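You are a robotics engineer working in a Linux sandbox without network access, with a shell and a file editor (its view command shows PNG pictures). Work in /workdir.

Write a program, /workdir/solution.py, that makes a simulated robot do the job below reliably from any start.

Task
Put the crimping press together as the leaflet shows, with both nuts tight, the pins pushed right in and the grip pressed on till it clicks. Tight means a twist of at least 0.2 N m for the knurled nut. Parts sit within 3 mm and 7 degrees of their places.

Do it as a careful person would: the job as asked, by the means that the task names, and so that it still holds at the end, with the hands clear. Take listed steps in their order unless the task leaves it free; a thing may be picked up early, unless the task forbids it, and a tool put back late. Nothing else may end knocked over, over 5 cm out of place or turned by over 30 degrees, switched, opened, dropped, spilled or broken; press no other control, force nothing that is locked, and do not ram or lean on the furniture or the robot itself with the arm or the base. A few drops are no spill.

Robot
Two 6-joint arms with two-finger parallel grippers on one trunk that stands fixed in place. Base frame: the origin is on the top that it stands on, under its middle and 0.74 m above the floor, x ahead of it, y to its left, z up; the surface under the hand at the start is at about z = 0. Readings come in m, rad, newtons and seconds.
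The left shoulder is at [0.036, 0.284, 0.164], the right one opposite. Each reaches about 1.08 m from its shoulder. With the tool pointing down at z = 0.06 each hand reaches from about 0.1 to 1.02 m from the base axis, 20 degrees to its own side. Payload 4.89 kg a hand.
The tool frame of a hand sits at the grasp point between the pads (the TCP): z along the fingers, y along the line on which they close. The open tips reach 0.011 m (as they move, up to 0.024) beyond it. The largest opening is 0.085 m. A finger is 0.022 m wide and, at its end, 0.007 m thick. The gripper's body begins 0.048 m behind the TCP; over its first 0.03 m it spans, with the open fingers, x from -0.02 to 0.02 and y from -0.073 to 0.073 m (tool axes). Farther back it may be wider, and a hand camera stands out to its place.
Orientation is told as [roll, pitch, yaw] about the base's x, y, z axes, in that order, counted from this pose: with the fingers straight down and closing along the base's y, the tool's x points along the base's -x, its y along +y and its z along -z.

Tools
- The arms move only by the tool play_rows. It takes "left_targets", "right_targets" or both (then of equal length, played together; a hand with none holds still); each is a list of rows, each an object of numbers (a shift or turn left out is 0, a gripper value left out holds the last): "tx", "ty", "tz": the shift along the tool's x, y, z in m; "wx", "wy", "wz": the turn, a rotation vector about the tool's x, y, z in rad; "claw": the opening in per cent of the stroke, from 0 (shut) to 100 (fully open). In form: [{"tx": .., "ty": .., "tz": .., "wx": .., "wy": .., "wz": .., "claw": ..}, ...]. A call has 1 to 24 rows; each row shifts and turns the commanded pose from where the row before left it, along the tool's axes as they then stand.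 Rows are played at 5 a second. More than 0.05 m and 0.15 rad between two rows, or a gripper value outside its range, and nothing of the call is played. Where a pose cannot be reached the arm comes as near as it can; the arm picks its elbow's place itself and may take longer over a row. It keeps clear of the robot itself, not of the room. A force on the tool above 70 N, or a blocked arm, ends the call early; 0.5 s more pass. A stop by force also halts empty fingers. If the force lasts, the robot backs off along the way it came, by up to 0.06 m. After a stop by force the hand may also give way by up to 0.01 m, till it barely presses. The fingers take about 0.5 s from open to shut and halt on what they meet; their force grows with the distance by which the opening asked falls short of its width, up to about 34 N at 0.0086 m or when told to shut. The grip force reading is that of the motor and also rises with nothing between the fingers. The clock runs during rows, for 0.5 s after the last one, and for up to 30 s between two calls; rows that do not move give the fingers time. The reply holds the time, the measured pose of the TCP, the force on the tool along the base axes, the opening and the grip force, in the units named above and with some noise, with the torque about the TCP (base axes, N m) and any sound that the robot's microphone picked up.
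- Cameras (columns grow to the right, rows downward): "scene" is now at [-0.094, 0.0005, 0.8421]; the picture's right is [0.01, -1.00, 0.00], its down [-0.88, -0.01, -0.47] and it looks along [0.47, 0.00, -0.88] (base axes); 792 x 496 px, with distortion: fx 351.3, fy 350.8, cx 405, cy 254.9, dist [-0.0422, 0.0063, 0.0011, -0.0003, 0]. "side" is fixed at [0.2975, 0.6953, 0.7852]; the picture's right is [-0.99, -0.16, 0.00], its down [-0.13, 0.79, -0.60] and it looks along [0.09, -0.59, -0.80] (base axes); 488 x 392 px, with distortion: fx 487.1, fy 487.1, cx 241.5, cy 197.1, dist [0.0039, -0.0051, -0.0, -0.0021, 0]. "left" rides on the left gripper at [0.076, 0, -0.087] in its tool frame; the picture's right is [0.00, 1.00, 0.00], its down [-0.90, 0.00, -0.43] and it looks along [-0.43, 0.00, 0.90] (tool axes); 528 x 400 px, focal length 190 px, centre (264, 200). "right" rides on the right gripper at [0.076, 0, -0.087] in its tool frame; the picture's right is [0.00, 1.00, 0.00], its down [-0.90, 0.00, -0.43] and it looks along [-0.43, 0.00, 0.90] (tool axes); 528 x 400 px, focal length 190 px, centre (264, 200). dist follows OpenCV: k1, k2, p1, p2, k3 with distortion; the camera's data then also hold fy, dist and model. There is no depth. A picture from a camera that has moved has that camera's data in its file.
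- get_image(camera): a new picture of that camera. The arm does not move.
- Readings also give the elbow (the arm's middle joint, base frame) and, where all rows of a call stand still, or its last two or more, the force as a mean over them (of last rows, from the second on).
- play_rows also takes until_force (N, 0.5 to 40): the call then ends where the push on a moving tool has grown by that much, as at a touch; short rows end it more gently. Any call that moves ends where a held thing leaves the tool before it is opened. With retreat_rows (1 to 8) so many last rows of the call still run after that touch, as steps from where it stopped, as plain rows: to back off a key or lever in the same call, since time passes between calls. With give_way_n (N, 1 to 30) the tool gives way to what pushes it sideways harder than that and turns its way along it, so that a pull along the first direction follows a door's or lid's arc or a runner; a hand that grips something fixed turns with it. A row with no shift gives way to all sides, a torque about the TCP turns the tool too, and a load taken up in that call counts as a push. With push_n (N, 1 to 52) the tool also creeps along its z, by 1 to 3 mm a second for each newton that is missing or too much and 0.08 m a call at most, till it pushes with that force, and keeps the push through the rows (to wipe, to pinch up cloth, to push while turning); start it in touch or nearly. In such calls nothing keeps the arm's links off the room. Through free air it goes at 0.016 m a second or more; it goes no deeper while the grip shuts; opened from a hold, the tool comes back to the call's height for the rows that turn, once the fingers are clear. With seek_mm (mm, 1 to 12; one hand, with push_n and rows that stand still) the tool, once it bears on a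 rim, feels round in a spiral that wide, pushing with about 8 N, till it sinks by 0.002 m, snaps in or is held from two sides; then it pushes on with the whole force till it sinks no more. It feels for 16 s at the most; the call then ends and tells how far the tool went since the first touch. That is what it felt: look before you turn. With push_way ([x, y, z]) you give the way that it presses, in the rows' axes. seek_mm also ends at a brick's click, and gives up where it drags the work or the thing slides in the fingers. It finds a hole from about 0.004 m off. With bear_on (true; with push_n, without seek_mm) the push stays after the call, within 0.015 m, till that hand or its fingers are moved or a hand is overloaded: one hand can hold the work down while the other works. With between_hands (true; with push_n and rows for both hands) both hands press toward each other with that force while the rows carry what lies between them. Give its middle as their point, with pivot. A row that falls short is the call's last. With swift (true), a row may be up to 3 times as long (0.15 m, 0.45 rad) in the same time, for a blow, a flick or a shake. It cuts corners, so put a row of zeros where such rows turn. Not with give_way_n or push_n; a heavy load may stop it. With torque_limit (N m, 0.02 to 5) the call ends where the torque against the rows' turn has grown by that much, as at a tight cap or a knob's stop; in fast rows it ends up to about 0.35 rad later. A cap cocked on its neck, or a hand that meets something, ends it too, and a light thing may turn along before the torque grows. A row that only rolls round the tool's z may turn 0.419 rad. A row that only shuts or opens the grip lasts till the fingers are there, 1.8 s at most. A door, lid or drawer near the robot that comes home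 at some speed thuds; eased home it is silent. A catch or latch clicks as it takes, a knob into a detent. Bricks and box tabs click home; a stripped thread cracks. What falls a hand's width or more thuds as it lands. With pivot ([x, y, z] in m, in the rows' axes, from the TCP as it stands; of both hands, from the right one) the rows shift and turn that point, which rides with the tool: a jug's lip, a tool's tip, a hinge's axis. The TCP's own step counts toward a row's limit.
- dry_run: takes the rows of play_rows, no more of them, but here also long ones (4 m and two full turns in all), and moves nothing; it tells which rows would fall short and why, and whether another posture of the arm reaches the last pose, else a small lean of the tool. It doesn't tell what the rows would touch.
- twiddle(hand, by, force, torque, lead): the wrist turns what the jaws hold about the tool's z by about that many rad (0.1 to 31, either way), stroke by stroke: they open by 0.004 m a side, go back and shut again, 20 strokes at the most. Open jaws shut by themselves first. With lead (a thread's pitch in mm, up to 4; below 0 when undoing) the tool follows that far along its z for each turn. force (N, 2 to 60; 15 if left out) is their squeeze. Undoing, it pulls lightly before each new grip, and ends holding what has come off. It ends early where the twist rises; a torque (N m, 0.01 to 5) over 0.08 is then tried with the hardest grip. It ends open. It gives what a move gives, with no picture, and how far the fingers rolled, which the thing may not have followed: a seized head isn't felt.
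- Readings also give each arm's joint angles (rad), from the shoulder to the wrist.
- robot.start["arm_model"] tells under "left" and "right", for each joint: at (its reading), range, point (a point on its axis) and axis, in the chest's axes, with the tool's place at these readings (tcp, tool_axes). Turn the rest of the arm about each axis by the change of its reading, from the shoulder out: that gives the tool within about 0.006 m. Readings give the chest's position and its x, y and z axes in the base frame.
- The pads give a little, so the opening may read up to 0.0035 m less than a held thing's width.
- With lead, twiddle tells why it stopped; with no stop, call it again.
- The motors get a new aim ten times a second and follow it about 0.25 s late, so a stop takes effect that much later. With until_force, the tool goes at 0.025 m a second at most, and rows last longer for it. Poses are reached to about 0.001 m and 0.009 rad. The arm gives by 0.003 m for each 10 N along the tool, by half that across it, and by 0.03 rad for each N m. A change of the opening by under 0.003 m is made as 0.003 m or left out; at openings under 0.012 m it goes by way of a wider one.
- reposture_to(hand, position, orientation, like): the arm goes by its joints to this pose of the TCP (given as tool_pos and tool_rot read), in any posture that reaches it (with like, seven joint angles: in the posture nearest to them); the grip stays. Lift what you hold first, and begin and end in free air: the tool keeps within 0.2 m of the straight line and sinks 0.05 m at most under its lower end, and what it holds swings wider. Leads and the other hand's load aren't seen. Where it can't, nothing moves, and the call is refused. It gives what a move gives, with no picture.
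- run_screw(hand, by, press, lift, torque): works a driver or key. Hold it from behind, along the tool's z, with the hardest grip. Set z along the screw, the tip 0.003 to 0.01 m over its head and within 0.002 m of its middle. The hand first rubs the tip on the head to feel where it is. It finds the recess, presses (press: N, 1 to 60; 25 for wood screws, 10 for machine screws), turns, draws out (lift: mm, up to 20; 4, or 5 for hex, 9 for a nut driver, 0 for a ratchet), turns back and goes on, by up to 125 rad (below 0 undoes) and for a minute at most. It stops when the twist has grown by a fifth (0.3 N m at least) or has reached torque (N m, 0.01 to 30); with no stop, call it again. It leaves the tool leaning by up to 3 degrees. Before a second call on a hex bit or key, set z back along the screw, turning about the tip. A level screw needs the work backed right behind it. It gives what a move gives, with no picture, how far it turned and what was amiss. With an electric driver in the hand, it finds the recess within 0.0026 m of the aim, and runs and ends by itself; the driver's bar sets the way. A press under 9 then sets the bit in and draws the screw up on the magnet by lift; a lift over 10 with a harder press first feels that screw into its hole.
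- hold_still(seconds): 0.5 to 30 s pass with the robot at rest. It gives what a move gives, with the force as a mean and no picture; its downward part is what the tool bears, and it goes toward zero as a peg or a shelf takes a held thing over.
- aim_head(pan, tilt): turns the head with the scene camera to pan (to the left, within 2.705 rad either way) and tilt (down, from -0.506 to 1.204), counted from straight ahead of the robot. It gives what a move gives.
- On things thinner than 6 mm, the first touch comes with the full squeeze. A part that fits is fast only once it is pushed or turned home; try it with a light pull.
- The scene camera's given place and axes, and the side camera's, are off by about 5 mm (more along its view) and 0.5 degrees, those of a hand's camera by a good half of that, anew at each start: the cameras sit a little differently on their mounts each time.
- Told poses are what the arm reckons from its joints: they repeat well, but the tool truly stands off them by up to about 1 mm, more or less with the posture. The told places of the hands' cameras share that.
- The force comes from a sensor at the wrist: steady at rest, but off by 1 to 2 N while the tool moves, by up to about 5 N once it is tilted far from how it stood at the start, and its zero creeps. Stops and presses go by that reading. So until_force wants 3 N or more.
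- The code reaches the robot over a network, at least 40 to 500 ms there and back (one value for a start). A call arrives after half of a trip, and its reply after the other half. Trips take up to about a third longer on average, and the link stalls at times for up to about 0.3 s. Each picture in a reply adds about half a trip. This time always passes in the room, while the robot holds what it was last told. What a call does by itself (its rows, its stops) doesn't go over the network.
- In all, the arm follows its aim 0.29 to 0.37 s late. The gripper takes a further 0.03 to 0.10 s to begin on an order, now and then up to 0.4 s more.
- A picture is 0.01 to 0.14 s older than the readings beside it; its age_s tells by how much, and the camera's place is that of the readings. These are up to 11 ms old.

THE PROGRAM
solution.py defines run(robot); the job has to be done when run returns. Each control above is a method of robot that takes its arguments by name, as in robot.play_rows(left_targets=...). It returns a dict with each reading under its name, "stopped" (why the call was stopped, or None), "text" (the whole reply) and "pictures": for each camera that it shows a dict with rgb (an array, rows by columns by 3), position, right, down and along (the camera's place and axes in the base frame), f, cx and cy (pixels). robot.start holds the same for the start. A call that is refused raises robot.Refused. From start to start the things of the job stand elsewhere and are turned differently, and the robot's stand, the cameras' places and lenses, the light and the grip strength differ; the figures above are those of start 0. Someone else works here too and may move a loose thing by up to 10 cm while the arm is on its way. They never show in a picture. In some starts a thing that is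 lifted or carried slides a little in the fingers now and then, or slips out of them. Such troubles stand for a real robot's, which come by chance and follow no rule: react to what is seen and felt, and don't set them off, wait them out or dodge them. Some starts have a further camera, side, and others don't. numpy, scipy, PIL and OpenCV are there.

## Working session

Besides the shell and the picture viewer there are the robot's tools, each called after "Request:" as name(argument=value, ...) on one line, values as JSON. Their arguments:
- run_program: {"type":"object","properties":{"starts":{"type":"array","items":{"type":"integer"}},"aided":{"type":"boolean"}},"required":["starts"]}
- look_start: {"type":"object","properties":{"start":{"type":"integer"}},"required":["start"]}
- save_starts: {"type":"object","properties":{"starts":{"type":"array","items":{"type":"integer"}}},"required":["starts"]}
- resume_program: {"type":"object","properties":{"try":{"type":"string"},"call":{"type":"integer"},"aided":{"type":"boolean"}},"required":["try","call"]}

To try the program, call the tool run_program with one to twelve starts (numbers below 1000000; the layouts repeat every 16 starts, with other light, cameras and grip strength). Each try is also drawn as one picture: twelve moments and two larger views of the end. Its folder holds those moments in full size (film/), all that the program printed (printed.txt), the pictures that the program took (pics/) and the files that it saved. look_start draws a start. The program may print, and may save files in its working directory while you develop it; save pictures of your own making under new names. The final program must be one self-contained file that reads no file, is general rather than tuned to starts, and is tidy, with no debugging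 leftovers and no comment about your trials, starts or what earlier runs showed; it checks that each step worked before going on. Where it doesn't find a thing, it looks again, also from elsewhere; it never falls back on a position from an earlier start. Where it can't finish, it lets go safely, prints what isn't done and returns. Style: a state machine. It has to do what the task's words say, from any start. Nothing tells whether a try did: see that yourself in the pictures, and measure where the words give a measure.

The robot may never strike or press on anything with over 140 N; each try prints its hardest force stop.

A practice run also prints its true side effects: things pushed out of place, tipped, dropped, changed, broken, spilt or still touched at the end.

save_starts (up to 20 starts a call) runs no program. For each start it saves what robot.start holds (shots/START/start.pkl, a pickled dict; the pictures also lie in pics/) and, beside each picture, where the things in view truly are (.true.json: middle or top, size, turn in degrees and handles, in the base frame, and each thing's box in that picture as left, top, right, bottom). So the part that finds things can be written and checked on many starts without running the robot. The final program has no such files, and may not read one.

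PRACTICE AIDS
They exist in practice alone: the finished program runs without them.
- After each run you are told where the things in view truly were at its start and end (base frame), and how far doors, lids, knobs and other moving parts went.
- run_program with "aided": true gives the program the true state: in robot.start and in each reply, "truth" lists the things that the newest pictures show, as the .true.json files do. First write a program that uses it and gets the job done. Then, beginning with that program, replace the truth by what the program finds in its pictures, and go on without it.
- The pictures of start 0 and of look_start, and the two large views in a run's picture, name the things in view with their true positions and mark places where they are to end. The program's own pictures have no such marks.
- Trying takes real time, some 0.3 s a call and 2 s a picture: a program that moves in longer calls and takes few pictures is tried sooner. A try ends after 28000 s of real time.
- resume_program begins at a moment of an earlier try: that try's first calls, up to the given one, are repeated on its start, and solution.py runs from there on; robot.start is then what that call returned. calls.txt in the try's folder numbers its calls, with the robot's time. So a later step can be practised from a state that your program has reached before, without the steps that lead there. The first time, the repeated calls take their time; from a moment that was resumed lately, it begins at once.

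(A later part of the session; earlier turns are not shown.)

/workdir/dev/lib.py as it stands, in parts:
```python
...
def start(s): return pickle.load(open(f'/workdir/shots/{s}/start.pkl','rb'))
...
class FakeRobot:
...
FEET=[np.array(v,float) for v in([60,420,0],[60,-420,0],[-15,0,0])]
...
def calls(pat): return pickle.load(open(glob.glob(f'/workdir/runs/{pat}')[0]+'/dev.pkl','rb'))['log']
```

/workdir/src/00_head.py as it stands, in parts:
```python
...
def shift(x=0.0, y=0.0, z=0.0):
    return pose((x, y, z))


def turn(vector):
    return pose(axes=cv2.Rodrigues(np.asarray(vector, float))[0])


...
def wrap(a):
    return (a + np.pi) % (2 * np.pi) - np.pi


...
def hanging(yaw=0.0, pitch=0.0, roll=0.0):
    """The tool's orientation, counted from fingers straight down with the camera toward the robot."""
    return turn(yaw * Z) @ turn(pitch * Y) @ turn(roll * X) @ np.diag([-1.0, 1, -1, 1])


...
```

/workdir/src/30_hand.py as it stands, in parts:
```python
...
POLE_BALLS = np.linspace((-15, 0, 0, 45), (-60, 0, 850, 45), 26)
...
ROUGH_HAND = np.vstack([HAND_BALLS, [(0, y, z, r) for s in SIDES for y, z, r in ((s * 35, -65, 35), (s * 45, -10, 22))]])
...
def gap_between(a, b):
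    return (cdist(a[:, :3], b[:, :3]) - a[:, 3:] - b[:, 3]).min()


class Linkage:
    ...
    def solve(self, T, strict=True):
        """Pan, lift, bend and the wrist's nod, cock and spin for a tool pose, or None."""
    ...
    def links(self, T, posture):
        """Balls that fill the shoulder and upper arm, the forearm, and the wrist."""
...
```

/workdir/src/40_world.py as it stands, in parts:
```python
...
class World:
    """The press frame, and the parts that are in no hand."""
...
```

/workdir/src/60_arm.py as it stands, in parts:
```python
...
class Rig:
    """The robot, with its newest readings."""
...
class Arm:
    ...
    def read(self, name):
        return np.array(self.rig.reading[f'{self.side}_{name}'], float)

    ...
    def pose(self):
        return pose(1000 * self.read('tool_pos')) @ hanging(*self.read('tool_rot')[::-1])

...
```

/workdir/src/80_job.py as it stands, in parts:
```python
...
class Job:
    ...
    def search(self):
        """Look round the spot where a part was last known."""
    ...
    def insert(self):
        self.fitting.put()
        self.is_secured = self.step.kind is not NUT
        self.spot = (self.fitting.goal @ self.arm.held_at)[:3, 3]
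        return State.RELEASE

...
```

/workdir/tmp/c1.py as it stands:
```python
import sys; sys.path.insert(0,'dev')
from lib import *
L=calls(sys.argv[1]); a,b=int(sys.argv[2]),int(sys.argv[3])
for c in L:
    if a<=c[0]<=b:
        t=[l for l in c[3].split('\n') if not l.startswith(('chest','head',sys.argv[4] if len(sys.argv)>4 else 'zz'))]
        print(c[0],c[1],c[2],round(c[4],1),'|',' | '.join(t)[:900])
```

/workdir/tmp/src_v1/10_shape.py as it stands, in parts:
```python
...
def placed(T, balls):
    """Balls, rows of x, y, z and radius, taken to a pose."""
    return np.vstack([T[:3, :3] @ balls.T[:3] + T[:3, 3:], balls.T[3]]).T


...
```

```bash
cd /workdir; OMP_NUM_THREADS=1 python3 tmp/c1.py 014_start8 41 44 right | cut -c1-1000; OMP_NUM_THREADS=1 python3 - <<'E'
import sys; sys.path.insert(0,'dev')
from lib import *
import pprint
s=start(8); pprint.pprint(s['arm_model']['left'])
L=calls('014_start8')
print(L[41][3]); print(L[-3][3])
E
```

```text
41 play_rows {} 114.5 | clock: 114.5 | left_tool_pos: [0.2063, 0.2688, 0.1485] | left_tool_rot: [0.004, -0.08, 1.047] | left_wrist_force: [-0.1, 0.3, 0.2] | left_mean force: [-0.33, 0.3, 0.26] | left_wrist_torque: [-0.04, -0.04, 0.0] | left_opening: 0.0357 | left_grasp_force: 0.1 | left_joint angles: [0.223, -0.838, 0.0, 2.564, 1.745, 1.649, 1.271] | left_elbow: [-0.25, 0.483, 0.448] | left joints allow a turn about the tool's z of: [4.189, -1.745]
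42 get_image {'camera': 'left'} 114.5 | taken
43 play_rows {} 117.9 | clock: 117.9 | left_tool_pos: [0.2033, 0.2767, 0.1483] | left_tool_rot: [-0.002, -0.068, 0.041] | left_wrist_force: [-0.6, 0.0, 0.8] | left_wrist_torque: [0.0, -0.11, 0.04] | left_opening: 0.0357 | left_grasp_force: 0.0 | left_joint angles: [0.073, -0.986, 0.0, 2.597, 1.679, 1.578, 0.115] | left_elbow: [-0.2939, 0.439, 0.3991] | left hand out of reach, approached as far as the arm can: row 9 (row 9: the arm would meet the robot's body; short by 0.001 m and 0.122 rad) | left joints allow a turn about the tool's z of: [3.142, -2.967]
44 play_rows {} 119.5 | clock: 119.5 | left_tool_pos: [0.2033, 0.2767, 0.1483] | left_tool_rot: [-0.002, -0.068, 0.044] | left_wrist_force: [-0.3, 0.1, 0.7] | left_mean force: [-0.4, -0.07, 0.79] | left_wrist_torque: [-0.01, -0.06, 0.03] | left_opening: 0.0357 | left_grasp_force: 0.1 | left_joint angles: [0.073, -0.986, 0.0, 2.597, 1.679, 1.578, 0.117] | left_elbow: [-0.2939, 0.439, 0.3991] | left joints allow a turn about the tool's z of: [3.142, -2.967]
{'at': [0.26861, 0.10455, 0.0, 1.52053, 1.62577, 1.57045, 0.26896],
 'axis': [[0.0, 0.0, -1.0],
          [0.2654, 0.9641, 0.0],
          [0.0, 0.0, 0.0],
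          [0.2654, 0.9641, 0.0],
          [-0.2654, -0.9641, 0.0],
          [0.9641, -0.2654, 0.0007],
          [-0.0006, 0.0005, 1.0]],
 'point': [[0.06, 0.42, 0.0],
           [0.0234, 0.2869, 0.0],
           [0.0234, 0.2869, 0.0],
           [0.1009, 0.4015, 0.4227],
           [0.4783, 0.2976, 0.4014],
           [0.4446, 0.1752, 0.4014],
           [0.5411, 0.1486, 0.3015]],
 'range': [[-2.96706, 2.96706],
           [-1.65806, 1.95477],
           [0.0, 0.0],
           [0.03491, 2.86234],
           [-1.15192, 4.76475],
           [-2.96706, 2.96706],
           [-3.05433, 3.05433]],
 'slides': [False, False, False, False, False, False, False],
 'tcp': [0.5412, 0.1485, 0.1594],
 'tool_axes': [[-1.0, -0.0003, -0.0006],
               [-0.0003, 1.0, -0.0005],
               [0.0006, -0.0005, -1.0]]}
taken
clock: 132.5
left_tool_pos: [0.2033, 0.2767, 0.1483]
left_tool_rot: [-0.002, -0.068, 0.044]
left_wrist_force: [-0.4, 0.0, 1.1]
left_mean force: [-0.43, -0.02, 0.85]
left_wrist_torque: [0.01, -0.08, 0.04]
left_opening: 0.0357
left_grasp_force: 0.0
left_joint angles: [0.073, -0.986, 0.0, 2.597, 1.679, 1.578, 0.117]
left_elbow: [-0.2939, 0.439, 0.3991]
right_tool_pos: [0.4604, -0.3997, 0.3389]
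right_tool_rot: [0.0, 0.005, -0.005]
right_wrist_force: [0.0, 0.4, -0.3]
right_mean force: [-0.19, 0.5, -0.2]
right_wrist_torque: [-0.07, -0.01, 0.0]
right_opening: 0.0853
right_grasp_force: 0.0
right_joint angles: [-0.29, -0.269, 0.0, 1.819, 1.546, 1.573, -0.284]
right_elbow: [-0.0462, -0.3809, 0.5741]
left joints allow a turn about the tool's z of: [3.142, -2.967]
chest position: [-0.0001, 0.0, 0.1639]
chest axes: [[1.0, 0.0, 0.0], [0.0, 1.0, 0.0], [0.0, 0.0, 1.0]]
head pan, tilt: [-0.319, 1.007]
```

View /workdir/runs/014_start8/film.png

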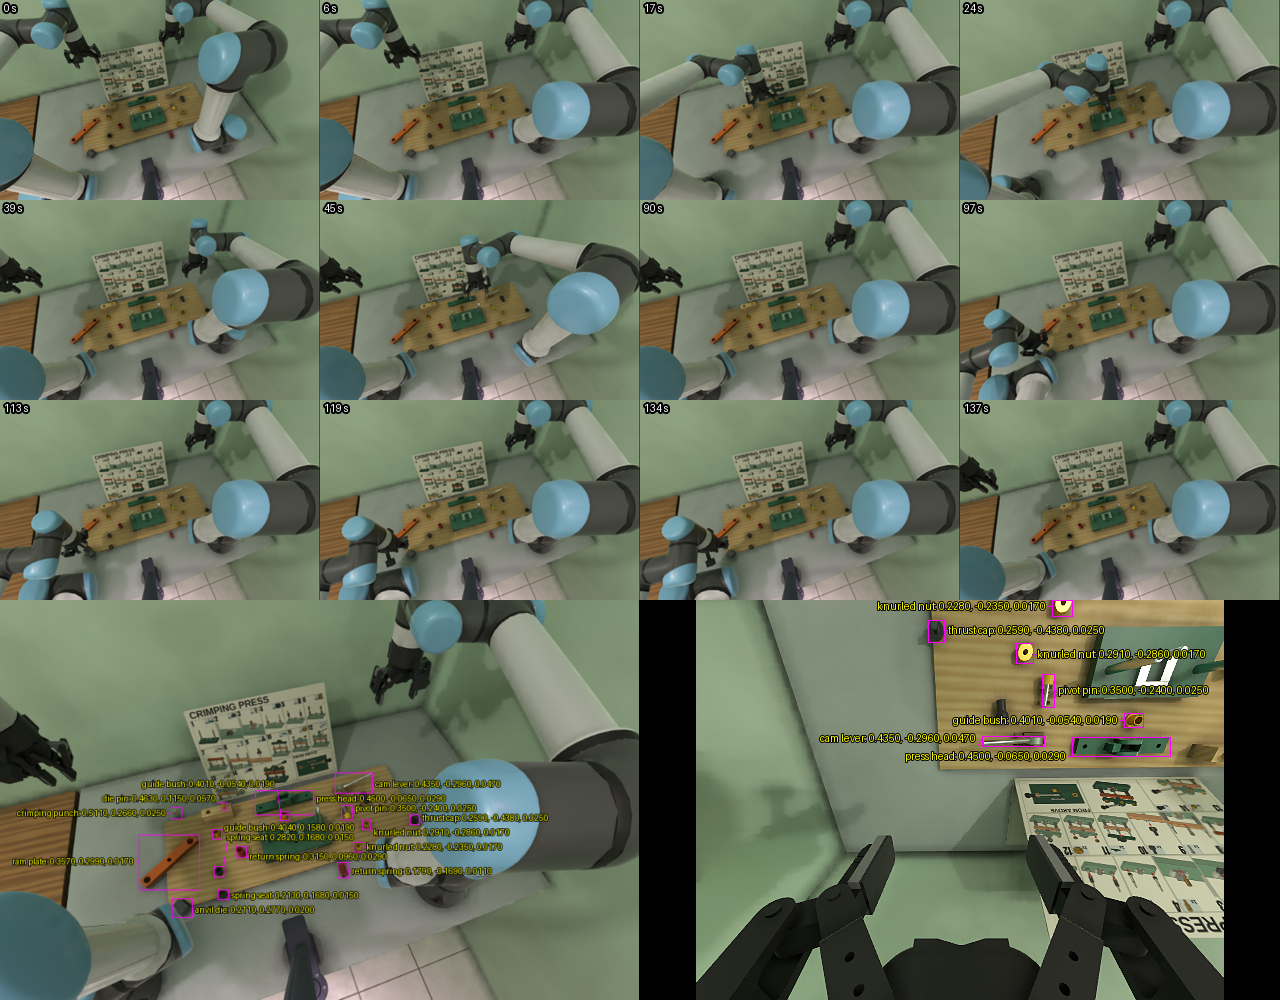

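```bash
cd /workdir; cat > tmp/c2.py <<'E'
import sys; sys.path.insert(0,'dev')
from lib import *
rig=Rig(FakeRobot(8)); rig.world=World(shift(320,-65),FEET)
def parts(arm,T):
    q=arm.linkage.solve(T,strict=False)
    if q is None: return None
    root,fore,wrist=arm.linkage.links(T,q); hand=placed(T,ROUGH_HAND)
    return [gap_between(hand,root),gap_between(wrist,root),gap_between(hand,fore),gap_between(np.vstack([fore,wrist,hand]),POLE_BALLS)],q
rows=[]
for d in sorted(glob.glob('runs/0*')):
    if not os.path.exists(d+'/dev.pkl'): continue
    for c in pickle.load(open(d+'/dev.pkl','rb'))['log']:
        for arm in rig.arms:
            m=re.search(arm.side+r" joints allow a turn about the tool's z of: (\[.*\])",c[3])
            if not m: continue
            g=lambda n:np.array(json.loads(re.search(arm.side+'_'+n+r': (.*)',c[3])[1]))
            T=pose(1000*g('tool_pos'))@hanging(*g('tool_rot')[::-1]); j=g('joint angles')
            for a in json.loads(m[1]):
                s=np.sign(a) if a else 0
                if not s: continue
                nxt=a+s*0.1745
                if abs(j[-1]-nxt)>3.0 or abs(j[-1]+nxt)>3.0 and False: continue
                A,B=parts(arm,T@turn(a*Z)),parts(arm,T@turn(nxt*Z))
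                if A and B: rows.append((d[5:],c[0],arm.side,round(a,2),np.round(A[0]),np.round(B[0]),np.round(A[1],2),round(float(g('opening'))*1000)))
print(len(rows))
for r in rows[:70]: print(*r)
E
OMP_NUM_THREADS=1 python3 tmp/c2.py
```

```text
316
007_start12 1 right -2.62 [321. 270. 109. 148.] [320. 270. 109. 148.] [-0.29 -0.27  1.82  0.    0.    2.91] 85
007_start12 17 right -2.79 [367. 266. 109. 217.] [366. 266. 109. 217.] [-0.12  0.08  1.87 -0.   -0.    2.94] 85
007_start12 19 right -2.62 [236. 218. 106. 154.] [240. 218. 106. 154.] [-0.25 -0.25  2.16 -0.17 -0.05  2.9 ] 85
007_start12 23 right 2.62 [277. 247. 116. 191.] [280. 247. 116. 191.] [ 0.36 -0.05  2.   -0.33  0.11 -2.93] 85
007_start12 25 right 2.79 [355. 259. 109. 185.] [355. 259. 109. 185.] [ 0.28  0.03  1.91  0.   -0.   -3.04] 85
007_start12 27 right -2.09 [313. 234. 109. 192.] [313. 234. 109. 192.] [ 0.68 -0.08  2.07  0.    0.    3.01] 85
007_start12 29 right 2.27 [298. 204. 101. 169.] [298. 204. 101. 169.] [ 0.72 -0.06  2.21  0.13 -0.11 -2.95] 85
007_start12 31 right -2.62 [320. 270. 110. 147.] [319. 270. 110. 147.] [-0.3  -0.28  1.83  0.    0.01  2.91] 85
007_start5 1 right -2.62 [321. 270. 109. 148.] [320. 270. 109. 148.] [-0.29 -0.27  1.82  0.    0.    2.91] 85
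007_start5 21 right 2.79 [146. 203. 116. 215.] [140. 203. 116. 215.] [ 0.22 -0.34  2.24 -0.42  0.11 -3.03] 85
007_start5 23 right 2.44 [320. 263. 121. 183.] [320. 263. 121. 183.] [ 0.52  0.07  1.89 -0.3   0.18 -2.97] 85
007_start5 25 right 2.44 [380. 271. 109. 179.] [379. 271. 109. 179.] [ 0.43  0.13  1.81  0.   -0.01 -2.91] 85
007_start5 27 right -2.27 [367. 263. 109. 181.] [367. 263. 109. 181.] [ 0.82  0.11  1.89 -0.    0.    2.99] 85
007_start5 29 right 2.09 [367. 246. 100. 154.] [366. 246. 100. 154.] [ 0.86  0.13  2.01  0.11 -0.13 -2.98] 85
007_start5 31 right -2.62 [321. 270. 109. 148.] [320. 270. 109. 148.] [-0.29 -0.28  1.82  0.01 -0.    2.91] 85
007_start5 213 right -2.79 [ 96.  93. 109. 220.] [ 95.  93. 109. 220.] [ 0.07 -0.57  2.61  0.   -0.01  2.97] 23
007_start5 215 right -2.79 [ 93.  83. 109. 215.] [ 92.  83. 109. 215.] [ 0.07 -0.54  2.64 -0.   -0.01  2.97] 23
007_start5 216 right -2.79 [ 92.  51. 109. 194.] [ 91.  51. 109. 194.] [ 0.07 -0.4   2.72 -0.   -0.01  2.97] 23
007_start5 217 right -2.79 [ 90.  50. 109. 193.] [ 89.  50. 109. 193.] [ 0.06 -0.41  2.73  0.    0.    2.98] 12
007_start5 218 right -2.79 [ 90.  75. 109. 210.] [ 89.  75. 109. 210.] [ 0.06 -0.53  2.66  0.    0.    2.98] 12
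007_start5 219 right 2.27 [369. 260. 109. 178.] [369. 260. 109. 178.] [ 0.79  0.14  1.91  0.   -0.   -3.06] 12
007_start5 221 right 2.27 [368. 259. 109. 177.] [368. 259. 109. 177.] [ 0.79  0.14  1.92  0.   -0.   -3.06] 12
007_start5 222 right 2.27 [368. 259. 109. 176.] [368. 259. 109. 176.] [ 0.79  0.14  1.92  0.    0.   -3.06] 12
007_start5 223 right 2.27 [368. 257. 109. 174.] [368. 257. 109. 174.] [ 0.8   0.15  1.93  0.   -0.   -3.06] 12
007_start5 224 right 2.27 [368. 257. 109. 173.] [368. 257. 109. 173.] [ 0.8   0.15  1.94  0.   -0.   -3.06] 12
007_start5 225 right 2.27 [368. 256. 109. 173.] [368. 256. 109. 173.] [ 0.8   0.16  1.94  0.   -0.   -3.06] 12
007_start5 226 right 2.27 [368. 256. 109. 173.] [368. 256. 109. 173.] [ 0.8   0.16  1.94  0.   -0.   -3.06] 19
007_start5 227 right 2.27 [370. 265. 109. 186.] [370. 265. 109. 186.] [ 0.79  0.11  1.87  0.   -0.   -3.06] 19
007_start5 229 right -2.62 [321. 271. 109. 149.] [320. 271. 109. 149.] [-0.29 -0.27  1.82 -0.   -0.    2.9 ] 19
008_start5 247 right 1.4 [255. 180. 109. 204.] [255. 180. 109. 204.] [ 0.57 -0.04  2.31 -0.   -0.   -3.  ] 37
008_start5 249 right 1.4 [255. 176. 109. 198.] [254. 176. 109. 198.] [ 0.56 -0.01  2.32 -0.    0.   -3.  ] 37
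008_start5 250 right 1.4 [255. 162. 109. 180.] [255. 162. 109. 180.] [ 0.56  0.1   2.38 -0.    0.   -3.  ] 37
008_start5 251 right 1.4 [254. 161. 110. 180.] [254. 161. 110. 180.] [ 0.56  0.1   2.38 -0.    0.01 -2.99] 25
008_start5 252 right 1.4 [254. 172. 110. 194.] [253. 172. 110. 194.] [ 0.56  0.01  2.34 -0.    0.01 -3.  ] 25
008_start5 253 right 2.09 [406. 281. 109. 147.] [405. 281. 109. 147.] [ 0.88  0.27  1.67  0.    0.   -2.98] 25
008_start5 255 right 2.09 [406. 281. 109. 147.] [406. 281. 109. 147.] [ 0.88  0.27  1.68  0.   -0.01 -2.97] 25
008_start5 256 right 2.09 [406. 281. 109. 146.] [406. 281. 109. 146.] [ 0.88  0.27  1.68  0.   -0.01 -2.97] 25
008_start5 257 right 2.09 [407. 280. 109. 143.] [406. 280. 109. 143.] [ 0.88  0.28  1.7   0.   -0.01 -2.97] 25
008_start5 264 right -0.7 [406. 278. 109. 143.] [406. 278. 109. 143.] [ 0.89  0.29  1.73  0.01 -0.01  2.97] 32
008_start5 265 right -0.7 [405. 281. 109. 153.] [404. 281. 109. 153.] [ 0.89  0.24  1.66  0.01 -0.01  2.97] 32
009_start5 247 right 1.4 [255. 181. 109. 204.] [255. 181. 109. 204.] [ 0.57 -0.04  2.31 -0.01  0.   -3.  ] 37
009_start5 249 right 1.4 [254. 175. 109. 198.] [254. 175. 109. 198.] [ 0.56 -0.01  2.33  0.   -0.   -3.  ] 37
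009_start5 250 right 1.4 [254. 160. 109. 180.] [254. 160. 109. 180.] [ 0.56  0.1   2.38  0.   -0.   -3.  ] 37
009_start5 251 right 1.4 [254. 161. 109. 180.] [254. 161. 109. 180.] [ 0.56  0.1   2.38  0.    0.   -3.  ] 25
009_start5 252 right 1.4 [253. 172. 109. 195.] [253. 172. 109. 195.] [ 0.56  0.01  2.34  0.   -0.   -3.  ] 25
009_start5 253 right 2.09 [406. 281. 109. 148.] [405. 281. 109. 148.] [ 0.88  0.27  1.67  0.   -0.   -2.97] 25
009_start5 255 right 2.09 [406. 281. 109. 147.] [405. 281. 109. 147.] [ 0.88  0.27  1.67  0.   -0.   -2.97] 25
009_start5 256 right 2.09 [406. 281. 109. 146.] [406. 281. 109. 146.] [ 0.88  0.27  1.68  0.   -0.   -2.97] 25
009_start5 257 right 2.09 [407. 280. 109. 145.] [406. 280. 109. 145.] [ 0.88  0.28  1.69  0.   -0.   -2.97] 25
009_start5 258 right 2.09 [407. 280. 109. 144.] [406. 280. 109. 144.] [ 0.88  0.28  1.7   0.    0.   -2.97] 25
009_start5 259 right 2.09 [407. 280. 109. 144.] [406. 280. 109. 144.] [ 0.88  0.28  1.7   0.    0.   -2.97] 25
009_start5 260 right 2.09 [407. 280. 109. 143.] [406. 280. 109. 143.] [ 0.88  0.28  1.7   0.    0.   -2.97] 33
009_start5 261 right 2.09 [405. 280. 109. 145.] [405. 280. 109. 145.] [ 0.88  0.27  1.7   0.    0.   -2.98] 33
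009_start5 266 right 2.09 [407. 279. 108. 142.] [406. 279. 108. 142.] [ 0.9   0.29  1.71 -0.01 -0.02 -2.98] 38
009_start5 267 right 2.09 [406. 279. 108. 142.] [406. 279. 108. 142.] [ 0.9   0.29  1.71 -0.01 -0.02 -2.98] 38
009_start5 268 right 2.09 [405. 282. 108. 151.] [404. 282. 108. 151.] [ 0.9   0.25  1.63 -0.01 -0.02 -2.98] 38
009_start5 276 right 2.27 [327. 242. 109. 203.] [326. 242. 109. 203.] [ 0.67 -0.05  2.03  0.01 -0.   -2.94] 26
009_start5 278 right 2.27 [326. 242. 109. 204.] [325. 242. 109. 204.] [ 0.67 -0.04  2.03 -0.    0.   -2.94] 26
009_start5 279 right 2.27 [326. 241. 109. 203.] [325. 241. 109. 203.] [ 0.67 -0.04  2.03 -0.   -0.   -2.94] 26
009_start5 280 right 2.27 [325. 239. 109. 203.] [324. 239. 109. 203.] [ 0.67 -0.03  2.04 -0.    0.   -2.94] 26
009_start5 281 right 2.27 [324. 238. 109. 203.] [323. 238. 109. 203.] [ 0.67 -0.03  2.05 -0.   -0.   -2.94] 26
009_start5 282 right 2.27 [324. 237. 109. 203.] [323. 237. 109. 203.] [ 0.67 -0.03  2.06 -0.    0.   -2.94] 26
009_start5 283 right 2.27 [324. 237. 109. 203.] [323. 237. 109. 203.] [ 0.67 -0.03  2.06 -0.    0.   -2.95] 34
009_start5 284 right 2.27 [324. 238. 109. 203.] [323. 238. 109. 203.] [ 0.67 -0.03  2.05 -0.    0.   -2.95] 34
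009_start5 289 right 2.27 [322. 234. 109. 201.] [322. 234. 109. 201.] [ 0.68 -0.02  2.07  0.   -0.01 -2.95] 38
009_start5 290 right 2.27 [323. 234. 109. 201.] [322. 234. 109. 201.] [ 0.68 -0.02  2.07  0.   -0.01 -2.95] 38
009_start5 291 right 2.27 [329. 248. 109. 202.] [329. 248. 109. 202.] [ 0.68 -0.07  1.99  0.   -0.01 -2.95] 38
009_start5 293 right -1.57 [289. 207. 110. 185.] [288. 207. 110. 185.] [ 0.21 -0.02  2.2   0.    0.01  2.93] 20
009_start5 295 right -1.57 [289. 204. 109. 185.] [288. 204. 109. 185.] [0.22 0.01 2.21 0.   0.   2.94] 20
009_start5 296 right -1.57 [287. 190. 109. 190.] [286. 190. 109. 190.] [0.22 0.1  2.27 0.   0.   2.93] 20
```

```bash
cd /workdir; sed -i 's/if abs(j\[-1\]-nxt)>3.0 or.*$/if abs(j[-1]-nxt)>3.0: continue/; s/^for r in rows\[:70\].*$/for r in [r for r in rows if min(r[5])<75][:60]: print(*r)/' tmp/c2.py; python3 - <<'E'
import re
s=open('/workdir/tmp/c2.py').read()
s=s.replace("if abs(j[-1]-nxt)>3.0: continue","if abs(j[-1]+nxt)>3.0 or abs(j[-1]-nxt)>3.0 and False: pass\n                q0=arm.linkage.solve(T,strict=False)[5]; q1=arm.linkage.solve(T@turn(0.01*Z),strict=False)[5]\n                if abs(q0+np.sign(wrap(q1-q0))*nxt)>3.0: continue")
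open('/workdir/tmp/c2.py','w').write(s)
E
OMP_NUM_THREADS=1 python3 tmp/c2.py
```

```text
15
011_start5 271 left 2.27 [255. 178.  32.  16.] [255. 178.  30.  16.] [-1.15  0.43  2.38  0.99  1.08 -1.75] 85
011_start5 271 left -0.17 [255. 178.  32.  16.] [255. 178.  30.  16.] [-1.15  0.43  2.38  0.99  1.08  0.7 ] 85
011_start5 273 left 2.27 [258. 178.  32.  18.] [258. 178.  31.  18.] [-1.15  0.39  2.38  1.    1.07 -1.75] 85
011_start5 273 left -0.17 [258. 178.  32.  18.] [258. 178.  30.  18.] [-1.15  0.39  2.38  1.    1.07  0.69] 85
014_start2 108 right 0.52 [ 20.  79. 108.  45.] [ 14.  79. 109.  45.] [-0.59 -0.87  2.66  0.   -0.    0.59] 25
014_start8 33 left -0.35 [ 24.  76. 116. 186.] [ 21.  76. 116. 186.] [ 0.16 -0.79  2.64 -0.15 -0.1  -2.26] 36
014_start8 35 left -0.35 [ 27.  73. 115. 189.] [ 23.  73. 115. 189.] [ 0.14 -0.77  2.67 -0.15 -0.09 -2.24] 36
014_start8 36 left -0.52 [ 30.  39. 116. 184.] [ 28.  39. 116. 184.] [ 0.12 -0.69  2.77 -0.14 -0.1  -2.04] 36
014_start8 37 left -0.35 [ 27.  77. 115. 189.] [ 24.  77. 115. 189.] [ 0.15 -0.78  2.65 -0.15 -0.09 -2.25] 36
014_start9 33 left -2.44 [ 22.  87. 112. 147.] [ 18.  87. 112. 147.] [ 0.25 -0.73  2.62 -0.17 -0.04 -0.5 ] 35
014_start9 35 left -2.27 [ 23.  81. 111. 146.] [ 16.  81. 112. 146.] [ 0.25 -0.71  2.65 -0.17 -0.04 -0.67] 35
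014_start9 36 left -2.09 [ 24.  42. 109. 141.] [ 14.  42. 111. 141.] [ 0.24 -0.63  2.76 -0.17 -0.04 -0.84] 35
014_start9 37 left -2.09 [ 23.  42. 109. 141.] [ 13.  42. 111. 141.] [ 0.24 -0.63  2.76 -0.17 -0.04 -0.83] 24
014_start9 38 left -0.87 [ 25.  71. 112. 150.] [ 23.  71. 112. 150.] [ 0.24 -0.73  2.68 -0.17 -0.04 -2.05] 24
```

```bash
cd /workdir; cat tmp/v1.py; cat tmp/t8.py; python3 - <<'E'
import pickle
d=pickle.load(open('/workdir/runs/014_start6/dev.pkl','rb'))
l=[l for l in d['looks'] if l['state']=='align'][0]
t=l['truth']; print(type(t)); print(t if not isinstance(t,dict) else t.keys())
E
```

```text
exec(open('dev/lib.py').read())
# in-hand crops: v1.py pattern [kind names]
ims=[]
for r in recs(sys.argv[1],'align'):
    if not r.held: continue
    kind=KINDS[r.held[0]]
    if len(sys.argv)>2 and not any(a in kind.name for a in sys.argv[2:]): continue
    T=r.picture.tool@r.held[1]; c=apply(T,kind.shape.middle)
    k=5 if kind.shape.radius<30 else 1.5
    ims+=[show(r.picture,c,k,320,320,label=r.name+' '+kind.name),show(r.picture,c,k,320,320,[(kind.shape,T)])]
tile(ims,'tmp/a.png',1920 if len(ims)>8 else 1280)
exec(open('dev/lib.py').read())
for s in map(int,sys.argv[1:]):
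    G=pickle.load(open(f'tmp/cal{s}.pkl','rb'))[0]; rig=Rig(FakeRobot(s)); w=rig.world=World(G,FEET); w.things=found(s); P=Planner(rig)
    print('start',s)
    for st in LEAFLET:
        t=time.time(); loose=[t for t in w.things if t.kind is st.kind and not t.fitted]
        if not loose: continue
        th=loose[0]; g=P.grasp(th,st); tag=''
        if not g:
            for i,r in enumerate(P.rests(th,st)):
                g=P.grasp(th,r); tag=f'REGRASP{i}'
                if g: break
        if not g: print('  ',st.kind.name,'NONE',th.centre,round(time.time()-t,1))
        else:
            end=g.delivery.place@g.hold.tool
            if len(sys.argv)<4 or g.cost>8 or tag: print(f"   {st.kind.name:15s} {tag} {g.arm.side[0]} cost {g.cost:.1f} hold {g.hold.cost:.1f} w{g.hold.width:.0f}+{g.opening-g.hold.width:.0f} pick lean {lean_of(g.pick)/DEG:.0f} yaw {heading(-g.pick[:3,0])/DEG:.0f} | end lean {lean_of(end)/DEG:.0f} yaw {heading(-end[:3,0])/DEG:.0f} short {g.delivery.short} dc {g.delivery.cost:.1f} t {time.time()-t:.1f} at {th.centre.round()}",flush=True)
        th.pose=G@st.place; th.fitted=True
<class 'list'>
[{'name': 'anvil die', 'centre': [0.281, -0.065, 0.055], 'size': [0.036, 0.036, 0.022], 'yaw': 90.0, 'tilt': 0, 'foot_top_z': [0.044, 0.066]}, {'name': 'die pin', 'centre': [0.463, 0.115, 0.057], 'size': [0.014, 0.014, 0.032], 'yaw': -90.0, 'tilt': 0, 'foot_top_z': [0.041, 0.073]}, {'name': 'spring seat', 'centre': [0.203, 0.09, 0.012], 'size': [0.024, 0.024, 0.012], 'yaw': 57.0, 'tilt': 33, 'foot_top_z': [-0.003, 0.026]}, {'name': 'return spring', 'centre': [0.325, 0.095, 0.029], 'size': [0.022, 0.021, 0.04], 'yaw': -90.0, 'tilt': 0, 'foot_top_z': [0.009, 0.049]}, {'name': 'guide bush', 'centre': [0.488, 0.008, 0.019], 'size': [0.026, 0.026, 0.02], 'yaw': -50.0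, 'tilt': 0, 'foot_top_z': [0.009, 0.029]}, {'name': 'spring seat', 'centre': [0.425, 0.199, 0.015], 'size': [0.024, 0.024, 0.012], 'yaw': 74.0, 'tilt': 0, 'foot_top_z': [0.009, 0.021]}, {'name': 'return spring', 'centre': [0.284, 0.074, 0.029], 'size': [0.022, 0.021, 0.04], 'yaw': 95.0, 'tilt': 0, 'foot_top_z': [0.009, 0.049]}, {'name': 'guide bush', 'centre': [0.385, 0.12, 0.019], 'size': [0.026, 0.026, 0.02], 'yaw': -19.0, 'tilt': 0, 'foot_top_z': [0.009, 0.029]}, {'name': 'ram plate', 'centre': [0.28, 0.284, 0.017], 'size': [0.184, 0.03, 0.016], 'yaw': 145.0, 'tilt': 0, 'foot_top_z': [0.009, 0.025]}, {'name': 'crimping punch', 'centre': [0.481, 0.259, 0.034], 'size': [0.018, 0.018, 0.05], 'yaw': -61.0, 'tilt': 0, 'foot_top_z': [0.009, 0.059]}, {'name': 'thrust cap', 'centre': [0.177, -0.399, 0.016], 'size': [0.026, 0.026, 0.031], 'yaw': -55.0, 'tilt': 0, 'foot_top_z': [0.0, 0.031]}, {'name': 'press head', 'centre': [0.427, -0.099, 0.029], 'size': [0.184, 0.031, 0.04], 'yaw': -90.0, 'tilt': 0, 'foot_top_z': [0.009, 0.049]}, {'name': 'cam lever', 'centre': [0.435, -0.297, 0.047], 'size': [0.032, 0.014, 0.131], 'yaw': -90.0, 'tilt': 70, 'foot_top_z': [0.01, 0.084]}, {'name': 'pivot pin', 'centre': [0.35, -0.24, 0.025], 'size': [0.018, 0.018, 0.052], 'yaw': -90.0, 'tilt': 91, 'foot_top_z': [0.015, 0.034]}, {'name': 'knurled nut', 'centre': [0.194, -0.249, 0.013], 'size': [0.026, 0.026, 0.015], 'yaw': -89.0, 'tilt': 90, 'foot_top_z': [-0.003, 0.029]}, {'name': 'knurled nut', 'centre': [0.231, -0.298, 0.017], 'size': [0.026, 0.026, 0.015], 'yaw': -10.0, 'tilt': 0, 'foot_top_z': [0.009, 0.024]}]
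```

```bash
cd /workdir; OMP_NUM_THREADS=1 python3 tmp/v1.py 014 die seat && python3 -c "
import cv2; a=cv2.imread('/workdir/tmp/a.png'); print(a.shape); cv2.imwrite('/workdir/tmp/a.png',a[:1280])"
```

```text
(2240, 1920, 3)
```

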